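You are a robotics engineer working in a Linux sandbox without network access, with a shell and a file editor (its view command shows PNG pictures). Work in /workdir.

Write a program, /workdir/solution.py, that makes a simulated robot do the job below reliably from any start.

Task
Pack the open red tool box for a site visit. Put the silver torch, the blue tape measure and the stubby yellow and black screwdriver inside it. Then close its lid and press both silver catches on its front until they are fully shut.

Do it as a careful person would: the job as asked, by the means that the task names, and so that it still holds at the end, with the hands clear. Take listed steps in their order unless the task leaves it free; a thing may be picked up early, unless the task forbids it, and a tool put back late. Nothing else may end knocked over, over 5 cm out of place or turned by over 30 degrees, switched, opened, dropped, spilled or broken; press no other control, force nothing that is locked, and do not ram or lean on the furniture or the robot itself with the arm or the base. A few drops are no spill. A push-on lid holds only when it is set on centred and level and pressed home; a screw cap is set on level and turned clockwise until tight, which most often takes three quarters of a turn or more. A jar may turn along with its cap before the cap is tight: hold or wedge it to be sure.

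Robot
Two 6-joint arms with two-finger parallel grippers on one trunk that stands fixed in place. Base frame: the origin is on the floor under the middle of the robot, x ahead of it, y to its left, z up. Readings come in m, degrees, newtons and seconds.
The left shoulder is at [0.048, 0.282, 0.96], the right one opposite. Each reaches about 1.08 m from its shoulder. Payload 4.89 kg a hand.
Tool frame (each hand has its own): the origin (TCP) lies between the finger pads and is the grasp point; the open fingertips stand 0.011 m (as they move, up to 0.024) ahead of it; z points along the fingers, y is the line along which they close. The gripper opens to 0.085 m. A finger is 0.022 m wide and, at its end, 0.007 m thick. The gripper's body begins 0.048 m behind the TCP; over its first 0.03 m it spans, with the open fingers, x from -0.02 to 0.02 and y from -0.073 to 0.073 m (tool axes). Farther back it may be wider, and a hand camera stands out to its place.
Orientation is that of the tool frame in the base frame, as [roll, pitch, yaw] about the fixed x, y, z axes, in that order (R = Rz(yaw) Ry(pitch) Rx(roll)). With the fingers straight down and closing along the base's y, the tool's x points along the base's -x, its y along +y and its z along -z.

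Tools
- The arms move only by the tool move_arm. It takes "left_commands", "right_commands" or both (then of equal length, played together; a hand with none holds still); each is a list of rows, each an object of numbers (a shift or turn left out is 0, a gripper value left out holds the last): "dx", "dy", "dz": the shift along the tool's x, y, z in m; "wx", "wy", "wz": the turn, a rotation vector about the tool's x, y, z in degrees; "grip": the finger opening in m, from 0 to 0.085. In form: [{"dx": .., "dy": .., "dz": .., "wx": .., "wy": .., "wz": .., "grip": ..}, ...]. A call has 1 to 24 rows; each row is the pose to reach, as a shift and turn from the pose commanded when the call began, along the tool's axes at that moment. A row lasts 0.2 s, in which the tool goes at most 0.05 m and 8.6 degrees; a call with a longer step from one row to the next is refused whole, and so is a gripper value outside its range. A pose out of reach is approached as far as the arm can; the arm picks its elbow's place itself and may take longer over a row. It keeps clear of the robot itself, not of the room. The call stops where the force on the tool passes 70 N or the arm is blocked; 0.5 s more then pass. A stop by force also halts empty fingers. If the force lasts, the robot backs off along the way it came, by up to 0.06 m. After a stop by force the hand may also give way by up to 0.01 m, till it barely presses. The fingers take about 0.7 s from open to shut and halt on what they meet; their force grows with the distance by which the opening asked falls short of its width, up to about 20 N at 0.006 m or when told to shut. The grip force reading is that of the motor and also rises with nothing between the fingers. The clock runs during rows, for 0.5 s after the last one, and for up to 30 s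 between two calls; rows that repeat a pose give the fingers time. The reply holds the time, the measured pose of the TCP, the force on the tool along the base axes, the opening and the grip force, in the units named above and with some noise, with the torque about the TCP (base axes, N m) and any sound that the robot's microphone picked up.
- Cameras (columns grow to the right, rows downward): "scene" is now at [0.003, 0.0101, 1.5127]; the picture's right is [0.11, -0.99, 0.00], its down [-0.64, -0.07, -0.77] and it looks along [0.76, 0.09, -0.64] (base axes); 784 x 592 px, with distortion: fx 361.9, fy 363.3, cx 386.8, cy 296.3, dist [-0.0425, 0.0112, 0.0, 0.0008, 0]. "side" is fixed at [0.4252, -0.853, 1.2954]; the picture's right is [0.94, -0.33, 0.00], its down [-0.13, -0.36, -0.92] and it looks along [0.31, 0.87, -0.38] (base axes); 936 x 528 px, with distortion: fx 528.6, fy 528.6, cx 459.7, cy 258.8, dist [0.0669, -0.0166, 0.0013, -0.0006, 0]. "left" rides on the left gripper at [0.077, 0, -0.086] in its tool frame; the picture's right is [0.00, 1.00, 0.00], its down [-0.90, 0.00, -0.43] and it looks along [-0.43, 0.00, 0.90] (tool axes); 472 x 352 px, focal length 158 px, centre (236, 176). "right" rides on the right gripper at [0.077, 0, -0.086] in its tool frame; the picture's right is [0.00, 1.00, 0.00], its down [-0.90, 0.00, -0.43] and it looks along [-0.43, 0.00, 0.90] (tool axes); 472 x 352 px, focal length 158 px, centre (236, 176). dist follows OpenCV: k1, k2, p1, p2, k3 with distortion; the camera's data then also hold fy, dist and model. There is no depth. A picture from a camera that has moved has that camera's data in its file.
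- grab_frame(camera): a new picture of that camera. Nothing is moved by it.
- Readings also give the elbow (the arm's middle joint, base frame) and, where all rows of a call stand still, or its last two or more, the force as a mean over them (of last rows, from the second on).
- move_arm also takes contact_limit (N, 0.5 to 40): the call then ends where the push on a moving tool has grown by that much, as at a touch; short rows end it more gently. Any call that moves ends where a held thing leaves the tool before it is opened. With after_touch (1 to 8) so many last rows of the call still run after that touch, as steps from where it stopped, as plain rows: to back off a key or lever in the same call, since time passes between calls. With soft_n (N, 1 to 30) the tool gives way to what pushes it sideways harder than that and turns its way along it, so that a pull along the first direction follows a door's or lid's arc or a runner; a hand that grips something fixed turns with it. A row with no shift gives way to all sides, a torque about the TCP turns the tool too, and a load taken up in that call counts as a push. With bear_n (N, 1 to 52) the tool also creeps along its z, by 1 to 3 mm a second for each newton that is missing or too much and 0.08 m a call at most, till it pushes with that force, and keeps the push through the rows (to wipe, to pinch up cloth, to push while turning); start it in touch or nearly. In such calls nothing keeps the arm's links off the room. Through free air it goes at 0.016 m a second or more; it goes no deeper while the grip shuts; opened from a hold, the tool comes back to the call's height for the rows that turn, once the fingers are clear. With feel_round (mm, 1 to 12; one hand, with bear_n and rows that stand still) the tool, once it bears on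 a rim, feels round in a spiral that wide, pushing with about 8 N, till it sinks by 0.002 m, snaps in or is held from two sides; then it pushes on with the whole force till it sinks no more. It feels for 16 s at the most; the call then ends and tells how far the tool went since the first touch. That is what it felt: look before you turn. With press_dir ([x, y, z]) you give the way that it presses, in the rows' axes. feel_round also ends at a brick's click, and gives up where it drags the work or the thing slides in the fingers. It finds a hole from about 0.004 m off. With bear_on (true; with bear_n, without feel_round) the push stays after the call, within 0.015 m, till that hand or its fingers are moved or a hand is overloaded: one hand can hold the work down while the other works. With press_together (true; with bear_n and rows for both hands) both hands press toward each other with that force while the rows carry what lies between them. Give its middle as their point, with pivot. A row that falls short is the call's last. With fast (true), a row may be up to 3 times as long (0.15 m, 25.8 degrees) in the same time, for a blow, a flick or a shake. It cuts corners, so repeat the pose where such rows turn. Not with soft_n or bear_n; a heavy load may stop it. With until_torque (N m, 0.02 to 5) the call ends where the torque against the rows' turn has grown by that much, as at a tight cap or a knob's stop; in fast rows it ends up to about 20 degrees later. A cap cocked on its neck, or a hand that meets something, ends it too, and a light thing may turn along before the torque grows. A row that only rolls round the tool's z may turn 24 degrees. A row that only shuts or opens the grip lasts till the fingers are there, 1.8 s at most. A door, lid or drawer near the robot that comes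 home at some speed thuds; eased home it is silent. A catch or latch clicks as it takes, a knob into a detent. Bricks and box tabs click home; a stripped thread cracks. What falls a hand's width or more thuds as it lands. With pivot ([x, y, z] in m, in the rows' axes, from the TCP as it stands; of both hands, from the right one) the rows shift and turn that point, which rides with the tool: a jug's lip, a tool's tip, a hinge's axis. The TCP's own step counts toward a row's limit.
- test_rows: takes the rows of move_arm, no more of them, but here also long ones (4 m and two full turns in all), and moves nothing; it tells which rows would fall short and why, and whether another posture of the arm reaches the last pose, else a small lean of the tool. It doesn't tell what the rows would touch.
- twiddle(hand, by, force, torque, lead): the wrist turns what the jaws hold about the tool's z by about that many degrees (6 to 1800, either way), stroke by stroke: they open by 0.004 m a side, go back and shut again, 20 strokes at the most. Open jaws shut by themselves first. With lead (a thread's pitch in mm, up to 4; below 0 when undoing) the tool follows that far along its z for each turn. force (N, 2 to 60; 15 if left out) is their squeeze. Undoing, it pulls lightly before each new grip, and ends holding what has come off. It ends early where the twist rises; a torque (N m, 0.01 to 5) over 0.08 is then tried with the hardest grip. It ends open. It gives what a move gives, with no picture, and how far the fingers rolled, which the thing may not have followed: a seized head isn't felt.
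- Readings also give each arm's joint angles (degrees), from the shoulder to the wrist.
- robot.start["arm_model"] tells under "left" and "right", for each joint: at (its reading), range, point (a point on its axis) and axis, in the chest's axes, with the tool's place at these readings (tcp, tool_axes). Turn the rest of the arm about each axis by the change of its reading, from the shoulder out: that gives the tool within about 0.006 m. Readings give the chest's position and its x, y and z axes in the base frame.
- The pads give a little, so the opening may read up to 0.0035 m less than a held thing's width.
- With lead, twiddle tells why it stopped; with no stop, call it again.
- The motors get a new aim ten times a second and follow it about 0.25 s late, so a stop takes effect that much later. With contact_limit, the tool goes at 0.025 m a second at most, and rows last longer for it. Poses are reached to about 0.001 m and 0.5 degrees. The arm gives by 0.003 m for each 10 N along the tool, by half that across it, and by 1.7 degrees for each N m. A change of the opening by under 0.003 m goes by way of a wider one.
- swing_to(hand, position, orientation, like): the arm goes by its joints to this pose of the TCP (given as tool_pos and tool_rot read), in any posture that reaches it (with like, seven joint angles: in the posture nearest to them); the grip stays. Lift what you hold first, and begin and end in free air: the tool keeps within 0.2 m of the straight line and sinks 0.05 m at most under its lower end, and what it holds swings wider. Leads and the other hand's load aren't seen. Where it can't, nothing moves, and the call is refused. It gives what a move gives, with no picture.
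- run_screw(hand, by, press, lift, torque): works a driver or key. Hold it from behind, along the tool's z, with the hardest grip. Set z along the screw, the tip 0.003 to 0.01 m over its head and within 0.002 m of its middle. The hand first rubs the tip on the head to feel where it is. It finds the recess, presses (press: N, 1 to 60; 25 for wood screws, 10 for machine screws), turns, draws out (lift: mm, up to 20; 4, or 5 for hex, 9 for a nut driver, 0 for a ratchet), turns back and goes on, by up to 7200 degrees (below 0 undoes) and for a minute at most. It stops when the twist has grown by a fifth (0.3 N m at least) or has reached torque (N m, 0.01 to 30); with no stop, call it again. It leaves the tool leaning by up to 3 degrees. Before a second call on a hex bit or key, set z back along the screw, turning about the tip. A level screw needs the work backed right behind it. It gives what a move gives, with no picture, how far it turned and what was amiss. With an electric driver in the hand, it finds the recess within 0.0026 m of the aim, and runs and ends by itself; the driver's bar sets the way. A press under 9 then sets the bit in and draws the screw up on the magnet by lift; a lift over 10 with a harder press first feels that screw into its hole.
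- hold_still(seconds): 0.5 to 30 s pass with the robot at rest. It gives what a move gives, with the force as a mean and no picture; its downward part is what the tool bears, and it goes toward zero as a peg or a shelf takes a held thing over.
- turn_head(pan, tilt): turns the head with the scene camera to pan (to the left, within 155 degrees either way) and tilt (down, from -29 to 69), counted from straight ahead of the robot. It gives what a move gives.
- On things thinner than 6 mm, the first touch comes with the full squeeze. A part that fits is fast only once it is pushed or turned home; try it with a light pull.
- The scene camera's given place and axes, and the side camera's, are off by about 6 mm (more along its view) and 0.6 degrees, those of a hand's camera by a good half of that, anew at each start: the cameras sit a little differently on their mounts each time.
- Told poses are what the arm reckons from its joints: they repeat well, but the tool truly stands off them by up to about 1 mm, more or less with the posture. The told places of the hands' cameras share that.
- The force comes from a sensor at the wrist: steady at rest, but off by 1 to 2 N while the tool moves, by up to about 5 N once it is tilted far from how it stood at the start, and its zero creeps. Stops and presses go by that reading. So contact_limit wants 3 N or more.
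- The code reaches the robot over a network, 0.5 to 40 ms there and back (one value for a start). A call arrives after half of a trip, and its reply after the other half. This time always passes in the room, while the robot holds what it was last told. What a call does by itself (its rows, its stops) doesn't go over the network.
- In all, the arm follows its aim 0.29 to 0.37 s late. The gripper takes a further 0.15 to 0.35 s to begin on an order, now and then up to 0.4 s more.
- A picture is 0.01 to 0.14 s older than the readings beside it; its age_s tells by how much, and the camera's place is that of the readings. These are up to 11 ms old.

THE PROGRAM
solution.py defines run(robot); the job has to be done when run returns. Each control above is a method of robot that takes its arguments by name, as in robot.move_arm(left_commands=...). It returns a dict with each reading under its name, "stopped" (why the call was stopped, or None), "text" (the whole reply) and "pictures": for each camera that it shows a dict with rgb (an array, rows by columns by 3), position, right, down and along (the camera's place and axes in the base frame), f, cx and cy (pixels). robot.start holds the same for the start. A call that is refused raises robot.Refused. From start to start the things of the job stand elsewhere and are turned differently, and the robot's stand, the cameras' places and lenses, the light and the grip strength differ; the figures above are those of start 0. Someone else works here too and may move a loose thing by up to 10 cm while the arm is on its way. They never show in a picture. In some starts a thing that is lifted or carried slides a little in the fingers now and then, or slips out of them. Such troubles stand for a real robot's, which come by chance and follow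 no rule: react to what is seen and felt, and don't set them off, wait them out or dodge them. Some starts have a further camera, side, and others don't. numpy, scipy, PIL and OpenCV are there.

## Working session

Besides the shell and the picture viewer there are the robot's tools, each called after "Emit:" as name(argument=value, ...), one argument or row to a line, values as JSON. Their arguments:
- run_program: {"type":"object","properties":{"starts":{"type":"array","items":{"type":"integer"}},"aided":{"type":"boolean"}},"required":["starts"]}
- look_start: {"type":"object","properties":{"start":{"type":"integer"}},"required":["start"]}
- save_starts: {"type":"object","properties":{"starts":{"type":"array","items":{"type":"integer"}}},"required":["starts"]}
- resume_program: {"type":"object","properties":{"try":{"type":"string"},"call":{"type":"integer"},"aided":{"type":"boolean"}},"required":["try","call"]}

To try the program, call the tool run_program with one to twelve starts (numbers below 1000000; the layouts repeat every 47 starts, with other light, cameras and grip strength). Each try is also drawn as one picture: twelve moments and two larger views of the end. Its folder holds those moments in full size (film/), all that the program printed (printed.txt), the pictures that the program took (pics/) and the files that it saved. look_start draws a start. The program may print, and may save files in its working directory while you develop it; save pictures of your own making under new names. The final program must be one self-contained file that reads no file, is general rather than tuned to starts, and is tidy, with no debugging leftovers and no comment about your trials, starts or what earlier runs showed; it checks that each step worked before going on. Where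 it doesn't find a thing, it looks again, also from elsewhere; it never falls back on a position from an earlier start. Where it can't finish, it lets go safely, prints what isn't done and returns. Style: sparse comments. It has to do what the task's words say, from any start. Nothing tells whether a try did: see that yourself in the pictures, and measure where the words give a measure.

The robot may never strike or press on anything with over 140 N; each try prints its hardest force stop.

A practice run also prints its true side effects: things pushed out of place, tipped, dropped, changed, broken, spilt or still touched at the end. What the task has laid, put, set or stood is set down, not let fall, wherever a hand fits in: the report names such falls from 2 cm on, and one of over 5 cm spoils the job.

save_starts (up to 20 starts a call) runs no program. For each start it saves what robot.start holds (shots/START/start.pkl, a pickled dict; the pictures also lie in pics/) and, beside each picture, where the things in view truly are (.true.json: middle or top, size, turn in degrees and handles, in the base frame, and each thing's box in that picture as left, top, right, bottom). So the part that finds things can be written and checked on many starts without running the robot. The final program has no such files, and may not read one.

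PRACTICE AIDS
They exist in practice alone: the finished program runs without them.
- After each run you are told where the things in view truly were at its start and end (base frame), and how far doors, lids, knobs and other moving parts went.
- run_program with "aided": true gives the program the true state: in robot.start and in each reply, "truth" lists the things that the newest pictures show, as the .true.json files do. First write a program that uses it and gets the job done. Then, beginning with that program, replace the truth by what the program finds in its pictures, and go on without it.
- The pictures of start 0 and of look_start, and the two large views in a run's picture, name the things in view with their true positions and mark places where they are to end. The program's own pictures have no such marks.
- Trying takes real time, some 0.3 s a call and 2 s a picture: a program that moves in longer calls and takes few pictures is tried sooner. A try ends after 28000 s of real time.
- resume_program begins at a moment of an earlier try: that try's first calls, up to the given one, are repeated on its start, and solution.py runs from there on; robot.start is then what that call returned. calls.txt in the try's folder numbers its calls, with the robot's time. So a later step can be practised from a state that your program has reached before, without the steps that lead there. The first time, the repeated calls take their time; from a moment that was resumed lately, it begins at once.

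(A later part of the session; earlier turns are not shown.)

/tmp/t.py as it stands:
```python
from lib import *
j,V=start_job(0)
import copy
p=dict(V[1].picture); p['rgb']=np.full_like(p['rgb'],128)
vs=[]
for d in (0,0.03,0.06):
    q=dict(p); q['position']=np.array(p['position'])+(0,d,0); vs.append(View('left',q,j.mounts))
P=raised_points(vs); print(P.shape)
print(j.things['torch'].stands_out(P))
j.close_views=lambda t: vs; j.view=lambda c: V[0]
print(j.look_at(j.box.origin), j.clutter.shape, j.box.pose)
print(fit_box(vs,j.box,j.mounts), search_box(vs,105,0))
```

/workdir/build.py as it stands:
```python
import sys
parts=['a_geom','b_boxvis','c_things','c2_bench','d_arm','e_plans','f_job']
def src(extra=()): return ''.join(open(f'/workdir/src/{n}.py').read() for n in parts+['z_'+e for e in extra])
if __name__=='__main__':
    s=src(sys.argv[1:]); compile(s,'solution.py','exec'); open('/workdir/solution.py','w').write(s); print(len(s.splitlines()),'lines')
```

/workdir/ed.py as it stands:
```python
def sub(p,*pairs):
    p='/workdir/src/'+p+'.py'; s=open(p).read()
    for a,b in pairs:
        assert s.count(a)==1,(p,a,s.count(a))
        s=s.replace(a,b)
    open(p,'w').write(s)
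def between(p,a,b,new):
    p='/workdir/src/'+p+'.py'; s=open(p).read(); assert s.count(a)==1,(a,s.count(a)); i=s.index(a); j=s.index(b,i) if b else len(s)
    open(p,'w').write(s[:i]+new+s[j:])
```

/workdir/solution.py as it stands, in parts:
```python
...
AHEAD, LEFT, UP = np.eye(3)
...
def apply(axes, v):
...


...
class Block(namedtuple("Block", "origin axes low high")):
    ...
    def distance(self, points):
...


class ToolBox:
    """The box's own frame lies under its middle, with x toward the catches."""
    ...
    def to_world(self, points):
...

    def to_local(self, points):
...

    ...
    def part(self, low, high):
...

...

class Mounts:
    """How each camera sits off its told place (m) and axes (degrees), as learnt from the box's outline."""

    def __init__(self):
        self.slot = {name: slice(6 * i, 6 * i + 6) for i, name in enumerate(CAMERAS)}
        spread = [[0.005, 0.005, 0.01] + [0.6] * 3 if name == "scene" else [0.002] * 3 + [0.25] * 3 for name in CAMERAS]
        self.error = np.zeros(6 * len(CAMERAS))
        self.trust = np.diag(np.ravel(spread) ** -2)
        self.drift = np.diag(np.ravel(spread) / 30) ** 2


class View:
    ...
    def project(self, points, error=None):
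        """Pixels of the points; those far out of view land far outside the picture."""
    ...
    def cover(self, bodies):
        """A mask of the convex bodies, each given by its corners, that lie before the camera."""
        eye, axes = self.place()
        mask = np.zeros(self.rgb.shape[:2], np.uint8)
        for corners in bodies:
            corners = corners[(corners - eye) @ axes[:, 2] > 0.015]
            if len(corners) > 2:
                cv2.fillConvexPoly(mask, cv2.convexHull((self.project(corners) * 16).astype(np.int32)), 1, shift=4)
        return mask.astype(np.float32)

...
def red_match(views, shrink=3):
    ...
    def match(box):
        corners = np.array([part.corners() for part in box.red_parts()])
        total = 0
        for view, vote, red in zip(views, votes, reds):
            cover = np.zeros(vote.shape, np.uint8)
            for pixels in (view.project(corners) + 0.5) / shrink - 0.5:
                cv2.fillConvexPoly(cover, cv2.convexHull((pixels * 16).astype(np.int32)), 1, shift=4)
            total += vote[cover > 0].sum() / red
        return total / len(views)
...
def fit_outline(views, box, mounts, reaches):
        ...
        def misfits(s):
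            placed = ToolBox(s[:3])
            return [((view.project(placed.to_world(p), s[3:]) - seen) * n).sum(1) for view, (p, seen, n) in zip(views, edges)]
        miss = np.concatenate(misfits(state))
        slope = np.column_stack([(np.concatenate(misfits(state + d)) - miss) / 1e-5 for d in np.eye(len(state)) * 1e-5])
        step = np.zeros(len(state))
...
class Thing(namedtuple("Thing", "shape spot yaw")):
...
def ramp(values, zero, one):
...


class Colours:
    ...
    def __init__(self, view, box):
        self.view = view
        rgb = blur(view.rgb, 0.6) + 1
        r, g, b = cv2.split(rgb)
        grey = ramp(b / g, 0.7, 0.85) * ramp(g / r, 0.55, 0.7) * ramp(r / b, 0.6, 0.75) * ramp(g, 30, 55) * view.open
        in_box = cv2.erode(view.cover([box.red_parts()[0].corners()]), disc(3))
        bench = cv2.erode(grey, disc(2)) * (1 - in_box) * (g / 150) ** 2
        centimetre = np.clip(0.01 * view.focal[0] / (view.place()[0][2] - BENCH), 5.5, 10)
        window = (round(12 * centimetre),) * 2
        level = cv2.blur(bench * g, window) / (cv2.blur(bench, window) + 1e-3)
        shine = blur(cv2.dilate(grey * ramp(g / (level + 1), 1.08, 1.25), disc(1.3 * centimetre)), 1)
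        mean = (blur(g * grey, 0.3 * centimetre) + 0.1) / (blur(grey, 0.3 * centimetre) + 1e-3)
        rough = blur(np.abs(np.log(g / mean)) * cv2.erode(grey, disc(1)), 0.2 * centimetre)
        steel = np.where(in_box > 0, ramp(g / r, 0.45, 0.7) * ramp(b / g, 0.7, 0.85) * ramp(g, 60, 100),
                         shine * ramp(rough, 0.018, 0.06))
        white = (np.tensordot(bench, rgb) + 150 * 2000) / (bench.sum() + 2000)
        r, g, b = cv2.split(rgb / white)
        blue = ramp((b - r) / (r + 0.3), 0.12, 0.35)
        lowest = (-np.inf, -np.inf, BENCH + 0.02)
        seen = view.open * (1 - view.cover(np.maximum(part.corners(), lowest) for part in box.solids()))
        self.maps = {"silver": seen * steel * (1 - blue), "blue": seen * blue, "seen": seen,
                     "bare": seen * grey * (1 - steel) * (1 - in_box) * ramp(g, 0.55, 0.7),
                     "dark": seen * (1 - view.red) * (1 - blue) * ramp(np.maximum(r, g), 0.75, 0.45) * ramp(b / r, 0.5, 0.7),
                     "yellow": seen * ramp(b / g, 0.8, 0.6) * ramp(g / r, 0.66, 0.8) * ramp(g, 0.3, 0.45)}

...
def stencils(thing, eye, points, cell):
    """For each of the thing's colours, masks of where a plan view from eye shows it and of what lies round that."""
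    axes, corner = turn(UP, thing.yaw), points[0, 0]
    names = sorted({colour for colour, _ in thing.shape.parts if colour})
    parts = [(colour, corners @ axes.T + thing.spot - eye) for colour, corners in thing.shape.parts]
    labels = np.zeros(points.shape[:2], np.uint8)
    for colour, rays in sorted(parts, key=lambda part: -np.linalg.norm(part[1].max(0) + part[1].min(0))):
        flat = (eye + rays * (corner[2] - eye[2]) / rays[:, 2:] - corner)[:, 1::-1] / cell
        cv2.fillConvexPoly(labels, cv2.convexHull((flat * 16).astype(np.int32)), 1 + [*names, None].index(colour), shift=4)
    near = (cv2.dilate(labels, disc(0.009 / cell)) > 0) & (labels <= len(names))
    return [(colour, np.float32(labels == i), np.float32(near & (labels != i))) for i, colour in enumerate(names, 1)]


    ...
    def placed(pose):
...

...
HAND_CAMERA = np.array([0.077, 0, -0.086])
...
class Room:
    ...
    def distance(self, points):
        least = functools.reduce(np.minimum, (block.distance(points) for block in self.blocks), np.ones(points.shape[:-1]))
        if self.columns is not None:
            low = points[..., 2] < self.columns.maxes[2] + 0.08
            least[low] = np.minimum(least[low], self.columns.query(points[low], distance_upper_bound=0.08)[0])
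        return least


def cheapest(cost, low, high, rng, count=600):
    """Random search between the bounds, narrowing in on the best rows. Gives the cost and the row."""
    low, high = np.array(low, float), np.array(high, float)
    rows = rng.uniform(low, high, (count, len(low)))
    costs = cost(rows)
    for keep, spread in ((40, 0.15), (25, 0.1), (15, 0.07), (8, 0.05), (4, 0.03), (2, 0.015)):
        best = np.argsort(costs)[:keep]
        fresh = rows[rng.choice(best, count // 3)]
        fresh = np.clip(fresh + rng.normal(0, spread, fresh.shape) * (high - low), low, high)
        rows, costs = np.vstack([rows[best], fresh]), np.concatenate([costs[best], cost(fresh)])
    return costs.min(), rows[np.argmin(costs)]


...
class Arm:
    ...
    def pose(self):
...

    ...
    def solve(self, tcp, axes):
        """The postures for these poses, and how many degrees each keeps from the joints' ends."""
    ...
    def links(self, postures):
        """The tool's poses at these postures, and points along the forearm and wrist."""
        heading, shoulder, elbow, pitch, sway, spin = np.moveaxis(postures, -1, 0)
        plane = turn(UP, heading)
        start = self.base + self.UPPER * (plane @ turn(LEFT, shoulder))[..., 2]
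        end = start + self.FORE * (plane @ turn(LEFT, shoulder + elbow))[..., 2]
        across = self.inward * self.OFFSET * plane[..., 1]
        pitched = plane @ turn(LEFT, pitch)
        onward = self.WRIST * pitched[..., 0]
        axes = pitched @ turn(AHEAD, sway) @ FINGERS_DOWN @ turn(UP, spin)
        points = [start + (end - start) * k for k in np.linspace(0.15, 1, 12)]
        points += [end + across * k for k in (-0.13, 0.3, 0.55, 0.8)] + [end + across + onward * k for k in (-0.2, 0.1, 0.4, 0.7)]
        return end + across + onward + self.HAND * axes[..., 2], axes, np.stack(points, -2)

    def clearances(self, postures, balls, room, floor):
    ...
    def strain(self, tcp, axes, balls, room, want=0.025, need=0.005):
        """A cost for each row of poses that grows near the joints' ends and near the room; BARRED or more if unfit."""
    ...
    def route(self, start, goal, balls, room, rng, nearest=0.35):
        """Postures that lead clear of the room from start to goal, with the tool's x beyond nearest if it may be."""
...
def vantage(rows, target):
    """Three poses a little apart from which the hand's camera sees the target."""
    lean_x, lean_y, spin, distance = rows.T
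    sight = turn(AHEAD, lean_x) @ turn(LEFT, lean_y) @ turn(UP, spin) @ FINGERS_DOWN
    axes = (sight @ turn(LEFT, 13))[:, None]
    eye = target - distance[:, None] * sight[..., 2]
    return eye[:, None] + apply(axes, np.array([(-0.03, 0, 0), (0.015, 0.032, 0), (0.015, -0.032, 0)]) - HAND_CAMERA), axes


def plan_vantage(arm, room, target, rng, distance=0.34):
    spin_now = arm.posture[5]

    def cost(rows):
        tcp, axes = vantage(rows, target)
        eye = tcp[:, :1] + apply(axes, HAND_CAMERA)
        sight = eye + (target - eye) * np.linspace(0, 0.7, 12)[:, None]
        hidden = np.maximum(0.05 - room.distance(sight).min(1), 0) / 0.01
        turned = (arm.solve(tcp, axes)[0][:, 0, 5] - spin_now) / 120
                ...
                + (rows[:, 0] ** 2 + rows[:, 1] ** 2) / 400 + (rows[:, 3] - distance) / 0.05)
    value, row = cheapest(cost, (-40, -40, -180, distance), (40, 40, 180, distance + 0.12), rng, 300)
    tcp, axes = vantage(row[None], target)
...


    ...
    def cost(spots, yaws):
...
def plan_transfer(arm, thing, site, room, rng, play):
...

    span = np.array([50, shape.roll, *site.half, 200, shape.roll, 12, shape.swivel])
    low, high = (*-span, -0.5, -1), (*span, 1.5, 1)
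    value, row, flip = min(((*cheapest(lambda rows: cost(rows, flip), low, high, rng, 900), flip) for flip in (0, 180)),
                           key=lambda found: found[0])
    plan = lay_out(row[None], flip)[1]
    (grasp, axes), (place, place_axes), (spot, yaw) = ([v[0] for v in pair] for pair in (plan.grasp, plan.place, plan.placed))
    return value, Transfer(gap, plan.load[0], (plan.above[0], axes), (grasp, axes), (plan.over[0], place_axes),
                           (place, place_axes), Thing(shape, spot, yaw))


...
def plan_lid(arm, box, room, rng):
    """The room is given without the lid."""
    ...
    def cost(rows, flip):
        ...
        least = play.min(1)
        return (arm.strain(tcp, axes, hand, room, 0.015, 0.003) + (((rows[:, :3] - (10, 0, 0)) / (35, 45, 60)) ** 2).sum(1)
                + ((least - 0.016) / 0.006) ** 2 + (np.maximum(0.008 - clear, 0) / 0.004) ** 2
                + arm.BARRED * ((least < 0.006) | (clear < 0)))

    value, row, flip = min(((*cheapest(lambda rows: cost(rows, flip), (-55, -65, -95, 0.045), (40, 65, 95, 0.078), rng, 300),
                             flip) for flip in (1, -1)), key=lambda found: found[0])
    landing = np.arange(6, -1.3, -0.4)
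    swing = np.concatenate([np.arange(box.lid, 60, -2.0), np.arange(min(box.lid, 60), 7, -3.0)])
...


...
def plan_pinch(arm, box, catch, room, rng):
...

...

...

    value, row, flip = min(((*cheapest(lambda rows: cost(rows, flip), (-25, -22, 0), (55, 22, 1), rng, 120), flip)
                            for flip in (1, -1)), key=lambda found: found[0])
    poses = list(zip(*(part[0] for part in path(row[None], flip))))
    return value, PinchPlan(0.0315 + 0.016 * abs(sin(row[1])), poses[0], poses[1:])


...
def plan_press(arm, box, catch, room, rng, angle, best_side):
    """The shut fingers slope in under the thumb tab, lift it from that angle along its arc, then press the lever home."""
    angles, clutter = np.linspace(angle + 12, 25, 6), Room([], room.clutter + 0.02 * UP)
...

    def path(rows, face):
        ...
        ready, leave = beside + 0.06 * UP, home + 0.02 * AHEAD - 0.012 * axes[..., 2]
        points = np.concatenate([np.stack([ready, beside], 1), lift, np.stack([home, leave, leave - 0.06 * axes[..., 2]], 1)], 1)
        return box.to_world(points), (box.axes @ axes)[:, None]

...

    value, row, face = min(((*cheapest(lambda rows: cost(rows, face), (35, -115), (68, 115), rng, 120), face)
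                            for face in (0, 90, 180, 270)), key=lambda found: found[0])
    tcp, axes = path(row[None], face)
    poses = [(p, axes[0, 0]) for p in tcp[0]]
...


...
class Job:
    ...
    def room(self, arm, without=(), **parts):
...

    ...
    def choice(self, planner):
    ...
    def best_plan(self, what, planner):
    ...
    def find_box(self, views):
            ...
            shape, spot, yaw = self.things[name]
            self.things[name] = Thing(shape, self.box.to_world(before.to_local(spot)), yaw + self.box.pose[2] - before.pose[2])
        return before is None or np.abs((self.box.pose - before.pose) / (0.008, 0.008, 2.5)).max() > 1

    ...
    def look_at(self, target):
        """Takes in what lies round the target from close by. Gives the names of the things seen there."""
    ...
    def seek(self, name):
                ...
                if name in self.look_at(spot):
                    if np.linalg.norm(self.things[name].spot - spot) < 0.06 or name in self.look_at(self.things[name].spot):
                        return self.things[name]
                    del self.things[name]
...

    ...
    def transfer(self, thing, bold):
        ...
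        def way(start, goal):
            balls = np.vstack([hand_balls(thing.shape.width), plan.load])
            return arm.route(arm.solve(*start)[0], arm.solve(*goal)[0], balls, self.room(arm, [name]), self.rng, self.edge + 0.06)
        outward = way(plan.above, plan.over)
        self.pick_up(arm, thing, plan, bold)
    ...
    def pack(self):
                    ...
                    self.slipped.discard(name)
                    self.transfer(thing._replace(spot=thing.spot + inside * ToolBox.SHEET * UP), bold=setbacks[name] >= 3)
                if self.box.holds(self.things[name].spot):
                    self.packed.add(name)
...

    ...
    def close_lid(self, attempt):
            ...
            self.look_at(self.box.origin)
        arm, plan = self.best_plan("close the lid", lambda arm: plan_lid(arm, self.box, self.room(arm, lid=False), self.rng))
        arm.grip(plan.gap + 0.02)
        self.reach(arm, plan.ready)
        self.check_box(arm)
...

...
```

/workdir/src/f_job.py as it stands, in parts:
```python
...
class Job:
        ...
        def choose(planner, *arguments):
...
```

```bash
cd /workdir && cat > e_tmp.py <<'E'
from ed import sub, between
sub('b_boxvis',("""            return [((view.project(placed.to_world(p), s[3:]) - seen) * n).sum(1) for view, (p, seen, n) in zip(views, edges)]
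""","""            return [((view.project(placed.to_world(p), s[3:]) - seen) * n).sum(1)
                    for view, (p, seen, n) in zip(views, edges)]
"""))
sub('c_things',("""        lowest = (-np.inf""","""        dark = ramp(np.maximum(r, g), 0.75, 0.45) * ramp(b / r, 0.5, 0.7)
        lowest = (-np.inf"""),
("""(1 - blue) * ramp(np.maximum(r, g), 0.75, 0.45) * ramp(b / r, 0.5, 0.7),""","""(1 - blue) * dark,"""),
("""        cv2.fillConvexPoly(labels, cv2.convexHull((flat * 16).astype(np.int32)), 1 + [*names, None].index(colour), shift=4)
""","""        fill_hull(labels, flat, 1 + [*names, None].index(colour))
"""))
sub('b_boxvis',("""class Mounts:""","""def fill_hull(image, pixels, value=1):
    cv2.fillConvexPoly(image, cv2.convexHull((pixels * 16).astype(np.int32)), value, shift=4)


class Mounts:"""),
("""cv2.fillConvexPoly(mask, cv2.convexHull((self.project(corners) * 16).astype(np.int32)), 1, shift=4)""","fill_hull(mask, self.project(corners))"),
("""                cv2.fillConvexPoly(cover, cv2.convexHull((pixels * 16).astype(np.int32)), 1, shift=4)""","                fill_hull(cover, pixels)"))
sub('d_arm',("""        least = functools.reduce(np.minimum, (block.distance(points) for block in self.blocks), np.ones(points.shape[:-1]))
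""","""        least = np.ones(points.shape[:-1])
        for block in self.blocks:
            least = np.minimum(least, block.distance(points))
"""),
("""        points += [end + across * k for k in (-0.13, 0.3, 0.55, 0.8)] + [end + across + onward * k for k in (-0.2, 0.1, 0.4, 0.7)]
""","""        points += [end + across * k for k in (-0.13, 0.3, 0.55, 0.8)]
        points += [end + across + onward * k for k in (-0.2, 0.1, 0.4, 0.7)]
"""),
('''def cheapest(cost, low, high, rng, count=600):
    """Random search between the bounds, narrowing in on the best rows. Gives the cost and the row."""
    low, high = np.array(low, float), np.array(high, float)
    rows = rng.uniform(low, high, (count, len(low)))
    costs = cost(rows)
    for keep, spread in ((40, 0.15), (25, 0.1), (15, 0.07), (8, 0.05), (4, 0.03), (2, 0.015)):
        best = np.argsort(costs)[:keep]
        fresh = rows[rng.choice(best, count // 3)]
        fresh = np.clip(fresh + rng.normal(0, spread, fresh.shape) * (high - low), low, high)
        rows, costs = np.vstack([rows[best], fresh]), np.concatenate([costs[best], cost(fresh)])
    return costs.min(), rows[np.argmin(costs)]
''','''def cheapest(cost, variants, low, high, rng, count):
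    """Random search between the bounds, narrowing in on the best rows. Gives the cost, the row and the variant."""
    found = []
    for variant in variants:
        rows = rng.uniform(low, high, (count, len(low)))
        costs = cost(rows, variant)
        for keep, spread in ((40, 0.15), (25, 0.1), (15, 0.07), (8, 0.05), (4, 0.03), (2, 0.015)):
            best = np.argsort(costs)[:keep]
            fresh = rows[rng.choice(best, count // 3)]
            fresh = np.clip(fresh + rng.normal(0, spread, fresh.shape) * np.subtract(high, low), low, high)
            rows, costs = np.vstack([rows[best], fresh]), np.concatenate([costs[best], cost(fresh, variant)])
        found.append((costs.min(), rows[np.argmin(costs)], variant))
    return min(found, key=lambda entry: entry[0])
'''))
sub('e_plans',
("""    return eye[:, None] + apply(axes, np.array([(-0.03, 0, 0), (0.015, 0.032, 0), (0.015, -0.032, 0)]) - HAND_CAMERA), axes
""","""    shifts = np.array([(-0.03, 0, 0), (0.015, 0.032, 0), (0.015, -0.032, 0)])
    return eye[:, None] + apply(axes, shifts - HAND_CAMERA), axes
"""),
("""    def cost(rows):
        tcp, axes = vantage""","""    def cost(rows, _):
        tcp, axes = vantage"""),
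("value, row = cheapest(cost, (-40,","value, row, _ = cheapest(cost, [None], (-40,"),
("""    low, high = (*-span, -0.5, -1), (*span, 1.5, 1)
    value, row, flip = min(((*cheapest(lambda rows: cost(rows, flip), low, high, rng, 900), flip) for flip in (0, 180)),
                           key=lambda found: found[0])
""","""    value, row, flip = cheapest(cost, (0, 180), (*-span, -0.5, -1), (*span, 1.5, 1), rng, 900)
"""),
("""    (grasp, axes), (place, place_axes), (spot, yaw) = ([v[0] for v in pair] for pair in (plan.grasp, plan.place, plan.placed))
""","""    grasp, axes, place, place_axes, spot, yaw = (part[0] for part in plan.grasp + plan.place + plan.placed)
"""),
("""        return (arm.strain(tcp, axes, hand, room, 0.015, 0.003) + (((rows[:, :3] - (10, 0, 0)) / (35, 45, 60)) ** 2).sum(1)
""","""        return (arm.strain(tcp, axes, hand, room, 0.015, 0.003)
                + (((rows[:, :3] - (10, 0, 0)) / (35, 45, 60)) ** 2).sum(1)
"""),
("""    value, row, flip = min(((*cheapest(lambda rows: cost(rows, flip), (-55, -65, -95, 0.045), (40, 65, 95, 0.078), rng, 300),
                             flip) for flip in (1, -1)), key=lambda found: found[0])
""","""    value, row, flip = cheapest(cost, (1, -1), (-55, -65, -95, 0.045), (40, 65, 95, 0.078), rng, 300)
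"""),
("""    value, row, flip = min(((*cheapest(lambda rows: cost(rows, flip), (-25, -22, 0), (55, 22, 1), rng, 120), flip)
                            for flip in (1, -1)), key=lambda found: found[0])
""","""    value, row, flip = cheapest(cost, (1, -1), (-25, -22, 0), (55, 22, 1), rng, 120)
"""),
("""    value, row, face = min(((*cheapest(lambda rows: cost(rows, face), (35, -115), (68, 115), rng, 120), face)
                            for face in (0, 90, 180, 270)), key=lambda found: found[0])
""","""    value, row, face = cheapest(cost, (0, 90, 180, 270), (35, -115), (68, 115), rng, 120)
"""),
('''"""The shut fingers slope in under the thumb tab, lift it from that angle along its arc, then press the lever home."""''',
 '''"""The shut fingers slope in under the thumb tab, lift it from that angle, then press the lever home."""'''),
("""        points = np.concatenate([np.stack([ready, beside], 1), lift, np.stack([home, leave, leave - 0.06 * axes[..., 2]], 1)], 1)
""","""        points = np.stack([ready, beside, *np.swapaxes(lift, 0, 1), home, leave, leave - 0.06 * axes[..., 2]], 1)
"""))
sub('f_job',
("""            self.things[name] = Thing(shape, self.box.to_world(before.to_local(spot)), yaw + self.box.pose[2] - before.pose[2])
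""","""            turned = self.box.pose[2] - before.pose[2]
            self.things[name] = Thing(shape, self.box.to_world(before.to_local(spot)), yaw + turned)
"""),
("""                    if np.linalg.norm(self.things[name].spot - spot) < 0.06 or name in self.look_at(self.things[name].spot):
""","""                    seen_at = self.things[name].spot
                    if np.linalg.norm(seen_at - spot) < 0.06 or name in self.look_at(seen_at):
"""),
("""            return arm.route(arm.solve(*start)[0], arm.solve(*goal)[0], balls, self.room(arm, [name]), self.rng, self.edge + 0.06)
""","""            room = self.room(arm, [name])
            return arm.route(arm.solve(*start)[0], arm.solve(*goal)[0], balls, room, self.rng, self.edge + 0.06)
"""),
("""                    self.transfer(thing._replace(spot=thing.spot + inside * ToolBox.SHEET * UP), bold=setbacks[name] >= 3)
""","""                    thing = thing._replace(spot=thing.spot + inside * ToolBox.SHEET * UP)
                    self.transfer(thing, bold=setbacks[name] >= 3)
"""),
("""        arm, plan = self.best_plan("close the lid", lambda arm: plan_lid(arm, self.box, self.room(arm, lid=False), self.rng))
""","""        arm, plan = self.best_plan("close the lid",
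                                   lambda arm: plan_lid(arm, self.box, self.room(arm, lid=False), self.rng))
"""))
E
python3 e_tmp.py && rm e_tmp.py && python3 build.py && awk 'length>120' solution.py; cp /tmp/t.py t_tmp.py && python3 t_tmp.py; rm t_tmp.py
```

```text
1480 lines
            return self.choice(lambda arm: planner(arm, self.box, y, self.room(arm, skip_catch=y), self.rng, *arguments))
(0, 3)
False
{'torch'} (0, 3) [  0.81  -0.   179.79]
None (0, None)
```

```bash
cd /workdir && python3 - <<'E'
from ed import sub
sub('f_job',("""        def choose(planner, *arguments):
            return self.choice(lambda arm: planner(arm, self.box, y, self.room(arm, skip_catch=y), self.rng, *arguments))""",
"""        def choose(planner, *more):
            return self.choice(lambda arm: planner(arm, self.box, y, self.room(arm, skip_catch=y), self.rng, *more))"""))
E
python3 build.py; python3 -c "print([n%47 for n in (1001,1003,1005,1007,1009,1011,1013,1015,1017,1019,999,997)])"
```

```text
1480 lines
[14, 16, 18, 20, 22, 24, 26, 28, 30, 32, 12, 10]
```

Emit:
run_program(
  starts=[997,999,1001,1003,1005,1007,1009,1011,1013,1015,1017,1019],
)

```text
start 997: the program ran to its end; ended at 327 s after 155 calls; force stops 0; side effects: none; picture: runs/022_start997/film.png
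truly, at the start (base frame, m): torch middle [0.796, -0.434, 0.732], turned 83.0 degrees; tool box middle [0.723, 0.023, 0.777], turned 97.0 degrees; tape measure middle [0.671, -0.508, 0.743], turned 26.0 degrees; stubby screwdriver middle [0.756, 0.601, 0.726], turned -172.0 degrees; tool box lid middle [0.573, 0.004, 0.942], turned to 105.0 degrees (shut 0.0, open 105.0); left tool box catch middle [0.873, -0.079, 0.812], turned to 70.0 degrees (shut 0.0, open 70.0); right tool box catch middle [0.843, 0.159, 0.812], turned to 70.0 degrees (shut 0.0, open 70.0)
truly, at the end (base frame, m): torch middle [0.703, 0.018, 0.736], turned -58.0 degrees; tool box middle [0.722, 0.023, 0.777], turned 97.0 degrees; tape measure middle [0.695, -0.111, 0.747], turned -129.0 degrees; stubby screwdriver middle [0.655, 0.139, 0.73], turned 138.0 degrees; tool box lid middle [0.716, 0.022, 0.859], turned to -0.0 degrees (shut 0.0, open 105.0); left tool box catch middle [0.848, -0.082, 0.843], turned to 0.0 degrees (shut 0.0, open 70.0); right tool box catch middle [0.817, 0.156, 0.843], turned to 0.0 degrees (shut 0.0, open 70.0)
truly, parts that move: tool box lid turns from 0 (shut) to 105 (open) degrees: 105 at the start, -0 to 105 on the way, -0 at the end; left tool box catch turns from 0 (shut) to 70 (open) degrees: 70 at the start, -0 to 70 on the way, 0 at the end; right tool box catch turns from 0 (shut) to 70 (open) degrees: 70 at the start, -0 to 70 on the way, 0 at the end; vice handle turns from 0 (shut) to -360 (open) degrees: -0.7 at the start, -0.7 to -0.7 on the way, -0.7 at the end; sliding vice jaw slides from -78 (shut) to 32 (open) mm: 0 at the start, 0 to 0 on the way, 0 at the end; emergency stop button slides from 0 (shut) to 8 (open) mm: 0 at the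 start, 0 to 0 on the way, 0 at the end; speed dial turns from 0 (shut) to 260 (open) degrees: 0 at the start, 0 to 0 on the way, 0 at the end; run switch turns from 0 (shut) to 70 (open) degrees: 0 at the start, 0 to 0 on the way, 0 at the end
the grip missed the screwdriver
Done.

start 999: the program ran to its end; ended at 394 s after 184 calls; force stops 0; side effects: none; picture: runs/022_start999/film.png
truly, at the start (base frame, m): torch middle [0.704, -0.279, 0.732], turned 58.0 degrees; tool box middle [0.814, 0.028, 0.777], turned 171.0 degrees; tape measure middle [0.797, -0.423, 0.743], turned 65.0 degrees; stubby screwdriver middle [0.83, 0.36, 0.726], turned 79.0 degrees; tool box lid middle [0.789, -0.121, 0.942], turned to 105.0 degrees (shut 0.0, open 105.0); left tool box catch middle [0.955, 0.142, 0.812], turned to 70.0 degrees (shut 0.0, open 70.0); right tool box catch middle [0.718, 0.182, 0.812], turned to 70.0 degrees (shut 0.0, open 70.0)
truly, at the end (base frame, m): torch middle [0.818, 0.024, 0.736], turned -160.0 degrees; tool box middle [0.814, 0.027, 0.777], turned 171.0 degrees; tape measure middle [0.943, -0.026, 0.747], turned -52.0 degrees; stubby screwdriver middle [0.691, 0.074, 0.73], turned 133.0 degrees; tool box lid middle [0.813, 0.021, 0.859], turned to -0.0 degrees (shut 0.0, open 105.0); left tool box catch middle [0.95, 0.118, 0.843], turned to 0.0 degrees (shut 0.0, open 70.0); right tool box catch middle [0.713, 0.156, 0.843], turned to 0.0 degrees (shut 0.0, open 70.0)
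truly, parts that move: tool box lid turns from 0 (shut) to 105 (open) degrees: 105 at the start, -0 to 105 on the way, -0 at the end; left tool box catch turns from 0 (shut) to 70 (open) degrees: 70 at the start, -0 to 70 on the way, 0 at the end; right tool box catch turns from 0 (shut) to 70 (open) degrees: 70 at the start, 0 to 70 on the way, 0 at the end; vice handle turns from 0 (shut) to -360 (open) degrees: -0.7 at the start, -0.7 to -0.7 on the way, -0.7 at the end; emergency stop button slides from 0 (shut) to 8 (open) mm: 0 at the start, 0 to 0 on the way, 0 at the end; speed dial turns from 0 (shut) to 260 (open) degrees: 0 at the start, 0 to 0 on the way, 0 at the end; sliding vice jaw slides from -78 (shut) to 32 (open) mm: 0 at the start, 0 to 0 on the way, 0 at the end; spindle collet turns from 0 (shut) to 360 (open) degrees: 0 at the start, 0 to 0 on the way, 0 at the end
Done.

start 1001: the program ran to its end; ended at 367 s after 168 calls; force stops 0; side effects: none; picture: runs/022_start1001/film.png
truly, at the start (base frame, m): torch middle [0.736, -0.402, 0.732], turned -66.0 degrees; tool box middle [0.78, 0.081, 0.777], turned -9.0 degrees; tape measure middle [0.642, -0.492, 0.743], turned -92.0 degrees; stubby screwdriver middle [0.744, 0.425, 0.726], turned -139.0 degrees; tool box lid middle [0.805, 0.23, 0.942], turned to 105.0 degrees (shut 0.0, open 105.0); left tool box catch middle [0.639, -0.033, 0.812], turned to 70.0 degrees (shut 0.0, open 70.0); right tool box catch middle [0.876, -0.073, 0.812], turned to 70.0 degrees (shut 0.0, open 70.0)
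truly, at the end (base frame, m): torch middle [0.784, 0.093, 0.736], turned -44.0 degrees; tool box middle [0.782, 0.089, 0.777], turned -12.0 degrees; tape measure middle [0.911, 0.095, 0.73], turned -67.0 degrees; stubby screwdriver middle [0.678, 0.082, 0.73], turned -148.0 degrees; tool box lid middle [0.784, 0.094, 0.859], turned to -0.0 degrees (shut 0.0, open 105.0); left tool box catch middle [0.642, 0.005, 0.843], turned to 0.0 degrees (shut 0.0, open 70.0); right tool box catch middle [0.876, -0.045, 0.843], turned to 0.0 degrees (shut 0.0, open 70.0)
truly, parts that move: tool box lid turns from 0 (shut) to 105 (open) degrees: 105 at the start, -0 to 105 on the way, -0 at the end; left tool box catch turns from 0 (shut) to 70 (open) degrees: 70 at the start, -0 to 70 on the way, 0 at the end; right tool box catch turns from 0 (shut) to 70 (open) degrees: 70 at the start, -0 to 70 on the way, 0 at the end; vice handle turns from 0 (shut) to -360 (open) degrees: -0.7 at the start, -0.8 to -0.7 on the way, -0.8 at the end; sliding vice jaw slides from -78 (shut) to 32 (open) mm: 0 at the start, 0 to 0 on the way, 0 at the end; spindle collet turns from 0 (shut) to 360 (open) degrees: 0 at the start, 0 to 0 on the way, 0 at the end; emergency stop button slides from 0 (shut) to 8 (open) mm: 0 at the start, 0 to 0 on the way, 0 at the end; speed dial turns from 0 (shut) to 260 (open) degrees: 0 at the start, 0 to 0 on the way, 0 at the end
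the tape measure slipped out of the fingers
the tape measure slipped out of the fingers
Done.

start 1003: the program ran to its end; ended at 275 s after 130 calls; force stops 0; side effects: none; picture: runs/022_start1003/film.png
truly, at the start (base frame, m): torch middle [0.877, -0.365, 0.732], turned -80.0 degrees; tool box middle [0.814, 0.107, 0.777], turned -86.0 degrees; tape measure middle [0.841, -0.208, 0.743], turned 157.0 degrees; stubby screwdriver middle [0.882, 0.558, 0.726], turned 61.0 degrees; tool box lid middle [0.965, 0.117, 0.942], turned to 105.0 degrees (shut 0.0, open 105.0); left tool box catch middle [0.671, 0.218, 0.812], turned to 70.0 degrees (shut 0.0, open 70.0); right tool box catch middle [0.686, -0.021, 0.812], turned to 70.0 degrees (shut 0.0, open 70.0)
truly, at the end (base frame, m): torch middle [0.836, 0.105, 0.736], turned 73.0 degrees; tool box middle [0.814, 0.107, 0.777], turned -86.0 degrees; tape measure middle [0.861, -0.016, 0.747], turned 138.0 degrees; stubby screwdriver middle [0.773, 0.24, 0.73], turned 136.0 degrees; tool box lid middle [0.82, 0.108, 0.859], turned to -0.0 degrees (shut 0.0, open 105.0); left tool box catch middle [0.696, 0.22, 0.843], turned to 0.0 degrees (shut 0.0, open 70.0); right tool box catch middle [0.711, -0.019, 0.843], turned to 0.0 degrees (shut 0.0, open 70.0)
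truly, parts that move: tool box lid turns from 0 (shut) to 105 (open) degrees: 105 at the start, -0 to 105 on the way, -0 at the end; left tool box catch turns from 0 (shut) to 70 (open) degrees: 70 at the start, 0 to 70 on the way, 0 at the end; right tool box catch turns from 0 (shut) to 70 (open) degrees: 70 at the start, -0 to 70 on the way, 0 at the end; vice handle turns from 0 (shut) to -360 (open) degrees: -0.7 at the start, -0.7 to -0.7 on the way, -0.7 at the end; sliding vice jaw slides from -78 (shut) to 32 (open) mm: 0 at the start, 0 to 0 on the way, 0 at the end; emergency stop button slides from 0 (shut) to 8 (open) mm: 0 at the start, 0 to 0 on the way, 0 at the end; speed dial turns from 0 (shut) to 260 (open) degrees: 0 at the start, 0 to 0 on the way, 0 at the end; run switch turns from 0 (shut) to 70 (open) degrees: 0 at the start, 0 to 0 on the way, 0 at the end
Done.

start 1005: the program ran to its end; ended at 276 s after 128 calls; force stops 0; side effects: none; picture: runs/022_start1005/film.png
truly, at the start (base frame, m): torch middle [0.634, -0.351, 0.732], turned 95.0 degrees; tool box middle [0.733, 0.024, 0.777], turned 95.0 degrees; tape measure middle [0.654, -0.527, 0.743], turned 133.0 degrees; stubby screwdriver middle [0.655, 0.388, 0.726], turned 66.0 degrees; tool box lid middle [0.583, 0.012, 0.942], turned to 105.0 degrees (shut 0.0, open 105.0); left tool box catch middle [0.879, -0.084, 0.812], turned to 70.0 degrees (shut 0.0, open 70.0); right tool box catch middle [0.858, 0.156, 0.812], turned to 70.0 degrees (shut 0.0, open 70.0)
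truly, at the end (base frame, m): torch middle [0.699, 0.016, 0.736], turned 114.0 degrees; tool box middle [0.729, 0.024, 0.777], turned 96.0 degrees; tape measure middle [0.735, -0.116, 0.747], turned 45.0 degrees; stubby screwdriver middle [0.721, 0.155, 0.73], turned 51.0 degrees; tool box lid middle [0.723, 0.024, 0.859], turned to -0.0 degrees (shut 0.0, open 105.0); left tool box catch middle [0.851, -0.084, 0.843], turned to 0.0 degrees (shut 0.0, open 70.0); right tool box catch middle [0.827, 0.155, 0.843], turned to 0.0 degrees (shut 0.0, open 70.0)
truly, parts that move: tool box lid turns from 0 (shut) to 105 (open) degrees: 105 at the start, -0 to 105 on the way, -0 at the end; left tool box catch turns from 0 (shut) to 70 (open) degrees: 70 at the start, 0 to 70 on the way, 0 at the end; right tool box catch turns from 0 (shut) to 70 (open) degrees: 70 at the start, -0 to 70 on the way, 0 at the end; vice handle turns from 0 (shut) to -360 (open) degrees: -0.7 at the start, -0.7 to -0.7 on the way, -0.7 at the end; sliding vice jaw slides from -78 (shut) to 32 (open) mm: 0 at the start, 0 to 0 on the way, 0 at the end; emergency stop button slides from 0 (shut) to 8 (open) mm: 0 at the start, 0 to 0 on the way, 0 at the end; speed dial turns from 0 (shut) to 260 (open) degrees: 0 at the start, 0 to 0 on the way, 0 at the end; run switch turns from 0 (shut) to 70 (open) degrees: 0 at the start, 0 to 0 on the way, 0 at the end
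Done.

start 1007: the program ran to its end; ended at 280 s after 130 calls; force stops 0; side effects: none; picture: runs/022_start1007/film.png
truly, at the start (base frame, m): torch middle [0.773, -0.356, 0.732], turned 52.0 degrees; tool box middle [0.803, 0.05, 0.777], turned -90.0 degrees; tape measure middle [0.648, -0.22, 0.743], turned 64.0 degrees; stubby screwdriver middle [0.79, 0.597, 0.726], turned 91.0 degrees; tool box lid middle [0.954, 0.05, 0.942], turned to 105.0 degrees (shut 0.0, open 105.0); left tool box catch middle [0.667, 0.17, 0.812], turned to 70.0 degrees (shut 0.0, open 70.0); right tool box catch middle [0.667, -0.07, 0.812], turned to 70.0 degrees (shut 0.0, open 70.0)
truly, at the end (base frame, m): torch middle [0.807, 0.051, 0.736], turned 64.0 degrees; tool box middle [0.804, 0.05, 0.777], turned -90.0 degrees; tape measure middle [0.826, -0.078, 0.747], turned -46.0 degrees; stubby screwdriver middle [0.768, 0.194, 0.73], turned 136.0 degrees; tool box lid middle [0.81, 0.05, 0.859], turned to -0.0 degrees (shut 0.0, open 105.0); left tool box catch middle [0.692, 0.17, 0.843], turned to 0.0 degrees (shut 0.0, open 70.0); right tool box catch middle [0.693, -0.07, 0.843], turned to 0.0 degrees (shut 0.0, open 70.0)
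truly, parts that move: tool box lid turns from 0 (shut) to 105 (open) degrees: 105 at the start, -0 to 105 on the way, -0 at the end; left tool box catch turns from 0 (shut) to 70 (open) degrees: 70 at the start, 0 to 70 on the way, 0 at the end; right tool box catch turns from 0 (shut) to 70 (open) degrees: 70 at the start, 0 to 70 on the way, 0 at the end; vice handle turns from 0 (shut) to -360 (open) degrees: -0.7 at the start, -0.7 to -0.7 on the way, -0.7 at the end; sliding vice jaw slides from -78 (shut) to 32 (open) mm: 0 at the start, 0 to 0 on the way, 0 at the end; emergency stop button slides from 0 (shut) to 8 (open) mm: 0 at the start, 0 to 0 on the way, 0 at the end; speed dial turns from 0 (shut) to 260 (open) degrees: 0 at the start, 0 to 0 on the way, 0 at the end; run switch turns from 0 (shut) to 70 (open) degrees: 0 at the start, 0 to 0 on the way, 0 at the end
Done.

start 1009: the program ran to its end; ended at 340 s after 156 calls; force stops 0; side effects: none; picture: runs/022_start1009/film.png
truly, at the start (base frame, m): torch middle [0.663, -0.244, 0.732], turned 169.0 degrees; tool box middle [0.706, 0.08, 0.777], turned 16.0 degrees; tape measure middle [0.601, -0.473, 0.743], turned 125.0 degrees; stubby screwdriver middle [0.769, 0.35, 0.726], turned 127.0 degrees; tool box lid middle [0.664, 0.225, 0.942], turned to 105.0 degrees (shut 0.0, open 105.0); left tool box catch middle [0.628, -0.084, 0.812], turned to 70.0 degrees (shut 0.0, open 70.0); right tool box catch middle [0.859, -0.018, 0.812], turned to 70.0 degrees (shut 0.0, open 70.0)
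truly, at the end (base frame, m): torch middle [0.703, 0.085, 0.736], turned 169.0 degrees; tool box middle [0.705, 0.081, 0.777], turned 16.0 degrees; tape measure middle [0.583, 0.032, 0.747], turned 58.0 degrees; stubby screwdriver middle [0.815, 0.165, 0.73], turned 50.0 degrees; tool box lid middle [0.704, 0.087, 0.859], turned to -0.0 degrees (shut 0.0, open 105.0); left tool box catch middle [0.621, -0.059, 0.843], turned to 0.0 degrees (shut 0.0, open 70.0); right tool box catch middle [0.852, 0.007, 0.843], turned to 0.0 degrees (shut 0.0, open 70.0)
truly, parts that move: tool box lid turns from 0 (shut) to 105 (open) degrees: 105 at the start, -0 to 105 on the way, -0 at the end; left tool box catch turns from 0 (shut) to 70 (open) degrees: 70 at the start, -0 to 70 on the way, 0 at the end; right tool box catch turns from 0 (shut) to 70 (open) degrees: 70 at the start, 0 to 70 on the way, 0 at the end; vice handle turns from 0 (shut) to -360 (open) degrees: -0.7 at the start, -0.7 to -0.7 on the way, -0.7 at the end; sliding vice jaw slides from -78 (shut) to 32 (open) mm: 0 at the start, 0 to 0 on the way, 0 at the end; emergency stop button slides from 0 (shut) to 8 (open) mm: 0 at the start, 0 to 0 on the way, 0 at the end; spindle collet turns from 0 (shut) to 360 (open) degrees: 0 at the start, 0 to 0 on the way, 0 at the end; speed dial turns from 0 (shut) to 260 (open) degrees: 0 at the start, 0 to 0 on the way, 0 at the end
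Done.

start 1011: the program ran to its end; ended at 277 s after 135 calls; force stops 0; side effects: none; picture: runs/022_start1011/film.png
truly, at the start (base frame, m): torch middle [0.774, -0.189, 0.732], turned -175.0 degrees; tool box middle [0.774, 0.103, 0.777], turned 90.0 degrees; tape measure middle [0.672, -0.289, 0.743], turned -171.0 degrees; stubby screwdriver middle [0.651, 0.447, 0.726], turned 13.0 degrees; tool box lid middle [0.623, 0.103, 0.942], turned to 105.0 degrees (shut 0.0, open 105.0); left tool box catch middle [0.91, -0.017, 0.812], turned to 70.0 degrees (shut 0.0, open 70.0); right tool box catch middle [0.91, 0.223, 0.812], turned to 70.0 degrees (shut 0.0, open 70.0)
truly, at the end (base frame, m): torch middle [0.772, 0.092, 0.736], turned -124.0 degrees; tool box middle [0.774, 0.103, 0.777], turned 90.0 degrees; tape measure middle [0.774, -0.034, 0.747], turned 66.0 degrees; stubby screwdriver middle [0.777, 0.243, 0.73], turned 48.0 degrees; tool box lid middle [0.768, 0.103, 0.859], turned to -0.0 degrees (shut 0.0, open 105.0); left tool box catch middle [0.885, -0.017, 0.843], turned to 0.0 degrees (shut 0.0, open 70.0); right tool box catch middle [0.885, 0.223, 0.843], turned to 0.0 degrees (shut 0.0, open 70.0)
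truly, parts that move: tool box lid turns from 0 (shut) to 105 (open) degrees: 105 at the start, -0 to 105 on the way, -0 at the end; left tool box catch turns from 0 (shut) to 70 (open) degrees: 70 at the start, 0 to 70 on the way, 0 at the end; right tool box catch turns from 0 (shut) to 70 (open) degrees: 70 at the start, -0 to 70 on the way, 0 at the end; vice handle turns from 0 (shut) to -360 (open) degrees: -0.7 at the start, -0.7 to -0.7 on the way, -0.7 at the end; sliding vice jaw slides from -78 (shut) to 32 (open) mm: 0 at the start, 0 to 0 on the way, 0 at the end; spindle collet turns from 0 (shut) to 360 (open) degrees: 0 at the start, 0 to 0 on the way, 0 at the end; emergency stop button slides from 0 (shut) to 8 (open) mm: 0 at the start, 0 to 0 on the way, 0 at the end; speed dial turns from 0 (shut) to 260 (open) degrees: 0 at the start, 0 to 0 on the way, 0 at the end
Done.

start 1013: the program ran to its end; ended at 265 s after 126 calls; force stops 0; side effects: none; picture: runs/022_start1013/film.png
truly, at the start (base frame, m): torch middle [0.809, -0.254, 0.732], turned 171.0 degrees; tool box middle [0.768, 0.078, 0.777], turned 90.0 degrees; tape measure middle [0.878, -0.434, 0.743], turned 118.0 degrees; stubby screwdriver middle [0.849, 0.517, 0.726], turned -56.0 degrees; tool box lid middle [0.617, 0.078, 0.942], turned to 105.0 degrees (shut 0.0, open 105.0); left tool box catch middle [0.904, -0.042, 0.812], turned to 70.0 degrees (shut 0.0, open 70.0); right tool box catch middle [0.904, 0.198, 0.812], turned to 70.0 degrees (shut 0.0, open 70.0)
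truly, at the end (base frame, m): torch middle [0.74, 0.068, 0.736], turned -101.0 degrees; tool box middle [0.768, 0.078, 0.777], turned 90.0 degrees; tape measure middle [0.766, -0.064, 0.747], turned 53.0 degrees; stubby screwdriver middle [0.735, 0.201, 0.73], turned -139.0 degrees; tool box lid middle [0.762, 0.078, 0.859], turned to -0.0 degrees (shut 0.0, open 105.0); left tool box catch middle [0.879, -0.043, 0.843], turned to 0.0 degrees (shut 0.0, open 70.0); right tool box catch middle [0.879, 0.197, 0.843], turned to 0.0 degrees (shut 0.0, open 70.0)
truly, parts that move: tool box lid turns from 0 (shut) to 105 (open) degrees: 105 at the start, -0 to 105 on the way, -0 at the end; left tool box catch turns from 0 (shut) to 70 (open) degrees: 70 at the start, -0 to 70 on the way, 0 at the end; right tool box catch turns from 0 (shut) to 70 (open) degrees: 70 at the start, -0 to 70 on the way, 0 at the end; vice handle turns from 0 (shut) to -360 (open) degrees: -0.7 at the start, -0.7 to -0.7 on the way, -0.7 at the end; sliding vice jaw slides from -78 (shut) to 32 (open) mm: 0 at the start, 0 to 0 on the way, 0 at the end; emergency stop button slides from 0 (shut) to 8 (open) mm: 0 at the start, 0 to 0 on the way, 0 at the end; speed dial turns from 0 (shut) to 260 (open) degrees: 0 at the start, 0 to 0 on the way, 0 at the end; run switch turns from 0 (shut) to 70 (open) degrees: 0 at the start, 0 to 0 on the way, 0 at the end
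Done.

start 1015: the program ran to its end; ended at 328 s after 159 calls; force stops 0; side effects: none; picture: runs/022_start1015/film.png
truly, at the start (base frame, m): torch middle [0.633, -0.359, 0.732], turned 160.0 degrees; tool box middle [0.669, 0.145, 0.777], turned 88.0 degrees; tape measure middle [0.77, -0.32, 0.743], turned 155.0 degrees; stubby screwdriver middle [0.72, 0.641, 0.726], turned 103.0 degrees; tool box lid middle [0.518, 0.15, 0.942], turned to 105.0 degrees (shut 0.0, open 105.0); left tool box catch middle [0.801, 0.02, 0.812], turned to 70.0 degrees (shut 0.0, open 70.0); right tool box catch middle [0.809, 0.26, 0.812], turned to 70.0 degrees (shut 0.0, open 70.0)
truly, at the end (base frame, m): torch middle [0.645, 0.141, 0.736], turned -89.0 degrees; tool box middle [0.667, 0.145, 0.777], turned 88.0 degrees; tape measure middle [0.634, 0.007, 0.747], turned -135.0 degrees; stubby screwdriver middle [0.687, 0.28, 0.73], turned 47.0 degrees; tool box lid middle [0.661, 0.145, 0.859], turned to -0.0 degrees (shut 0.0, open 105.0); left tool box catch middle [0.774, 0.021, 0.843], turned to 0.0 degrees (shut 0.0, open 70.0); right tool box catch middle [0.783, 0.261, 0.843], turned to 0.0 degrees (shut 0.0, open 70.0)
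truly, parts that move: tool box lid turns from 0 (shut) to 105 (open) degrees: 105 at the start, -0 to 105 on the way, -0 at the end; left tool box catch turns from 0 (shut) to 70 (open) degrees: 70 at the start, 0 to 70 on the way, 0 at the end; right tool box catch turns from 0 (shut) to 70 (open) degrees: 70 at the start, 0 to 70 on the way, 0 at the end; vice handle turns from 0 (shut) to -360 (open) degrees: -0.7 at the start, -0.7 to -0.7 on the way, -0.7 at the end; sliding vice jaw slides from -78 (shut) to 32 (open) mm: 0 at the start, 0 to 0 on the way, 0 at the end; emergency stop button slides from 0 (shut) to 8 (open) mm: 0 at the start, 0 to 0 on the way, 0 at the end; speed dial turns from 0 (shut) to 260 (open) degrees: 0 at the start, 0 to 0 on the way, 0 at the end; run switch turns from 0 (shut) to 70 (open) degrees: 0 at the start, 0 to 0 on the way, 0 at the end
the tape measure slipped out of the fingers
Done.

start 1017: the program ran to its end; ended at 310 s after 152 calls; force stops 0; side effects: none; picture: runs/022_start1017/film.png
truly, at the start (base frame, m): torch middle [0.69, -0.289, 0.732], turned 68.0 degrees; tool box middle [0.731, 0.08, 0.777], turned -104.0 degrees; tape measure middle [0.797, -0.327, 0.743], turned -176.0 degrees; stubby screwdriver middle [0.707, 0.528, 0.726], turned 99.0 degrees; tool box lid middle [0.878, 0.043, 0.942], turned to 105.0 degrees (shut 0.0, open 105.0); left tool box catch middle [0.628, 0.229, 0.812], turned to 70.0 degrees (shut 0.0, open 70.0); right tool box catch middle [0.57, -0.004, 0.812], turned to 70.0 degrees (shut 0.0, open 70.0)
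truly, at the end (base frame, m): torch middle [0.726, 0.078, 0.736], turned 97.0 degrees; tool box middle [0.733, 0.079, 0.777], turned -104.0 degrees; tape measure middle [0.684, -0.043, 0.747], turned -161.0 degrees; stubby screwdriver middle [0.805, 0.199, 0.731], turned 39.0 degrees; tool box lid middle [0.739, 0.078, 0.859], turned to -0.0 degrees (shut 0.0, open 105.0); left tool box catch middle [0.655, 0.223, 0.843], turned to 0.0 degrees (shut 0.0, open 70.0); right tool box catch middle [0.596, -0.009, 0.843], turned to 0.0 degrees (shut 0.0, open 70.0)
truly, parts that move: tool box lid turns from 0 (shut) to 105 (open) degrees: 105 at the start, -0 to 105 on the way, -0 at the end; left tool box catch turns from 0 (shut) to 70 (open) degrees: 70 at the start, 0 to 70 on the way, 0 at the end; right tool box catch turns from 0 (shut) to 70 (open) degrees: 70 at the start, 0 to 70 on the way, 0 at the end; vice handle turns from 0 (shut) to -360 (open) degrees: -0.7 at the start, -0.7 to -0.7 on the way, -0.7 at the end; sliding vice jaw slides from -78 (shut) to 32 (open) mm: 0 at the start, 0 to 0 on the way, 0 at the end; emergency stop button slides from 0 (shut) to 8 (open) mm: 0 at the start, 0 to 0 on the way, 0 at the end; speed dial turns from 0 (shut) to 260 (open) degrees: 0 at the start, 0 to 0 on the way, 0 at the end; run switch turns from 0 (shut) to 70 (open) degrees: 0 at the start, 0 to 0 on the way, 0 at the end
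the grip missed the screwdriver
Done.

start 1019: the program ran to its end; ended at 346 s after 167 calls; force stops 0; side effects: none; picture: runs/022_start1019/film.png
truly, at the start (base frame, m): torch middle [0.817, -0.321, 0.732], turned -163.0 degrees; tool box middle [0.746, -0.037, 0.777], turned -83.0 degrees; tape measure middle [0.809, -0.434, 0.743], turned 38.0 degrees; stubby screwdriver middle [0.869, 0.449, 0.726], turned 31.0 degrees; tool box lid middle [0.896, -0.018, 0.942], turned to 105.0 degrees (shut 0.0, open 105.0); left tool box catch middle [0.596, 0.065, 0.812], turned to 70.0 degrees (shut 0.0, open 70.0); right tool box catch middle [0.626, -0.173, 0.812], turned to 70.0 degrees (shut 0.0, open 70.0)
truly, at the end (base frame, m): torch middle [0.749, -0.039, 0.736], turned 135.0 degrees; tool box middle [0.746, -0.037, 0.777], turned -83.0 degrees; tape measure middle [0.757, -0.166, 0.747], turned 59.0 degrees; stubby screwdriver middle [0.752, 0.09, 0.73], turned 78.0 degrees; tool box lid middle [0.752, -0.036, 0.859], turned to -0.0 degrees (shut 0.0, open 105.0); left tool box catch middle [0.621, 0.068, 0.843], turned to 0.0 degrees (shut 0.0, open 70.0); right tool box catch middle [0.651, -0.17, 0.843], turned to 0.0 degrees (shut 0.0, open 70.0)
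truly, parts that move: tool box lid turns from 0 (shut) to 105 (open) degrees: 105 at the start, -0 to 105 on the way, -0 at the end; left tool box catch turns from 0 (shut) to 70 (open) degrees: 70 at the start, 0 to 70 on the way, 0 at the end; right tool box catch turns from 0 (shut) to 70 (open) degrees: 70 at the start, -0 to 70 on the way, 0 at the end; vice handle turns from 0 (shut) to -360 (open) degrees: -0.7 at the start, -0.7 to -0.7 on the way, -0.7 at the end; emergency stop button slides from 0 (shut) to 8 (open) mm: 0 at the start, 0 to 0 on the way, 0 at the end; speed dial turns from 0 (shut) to 260 (open) degrees: 0 at the start, 0 to 0 on the way, 0 at the end; run switch turns from 0 (shut) to 70 (open) degrees: 0 at the start, 0 to 0 on the way, 0 at the end; spindle collet turns from 0 (shut) to 360 (open) degrees: 0 at the start, 0 to 0 on the way, 0 at the end
the torch slipped out of the fingers
the torch slipped out of the fingers
Done.
```

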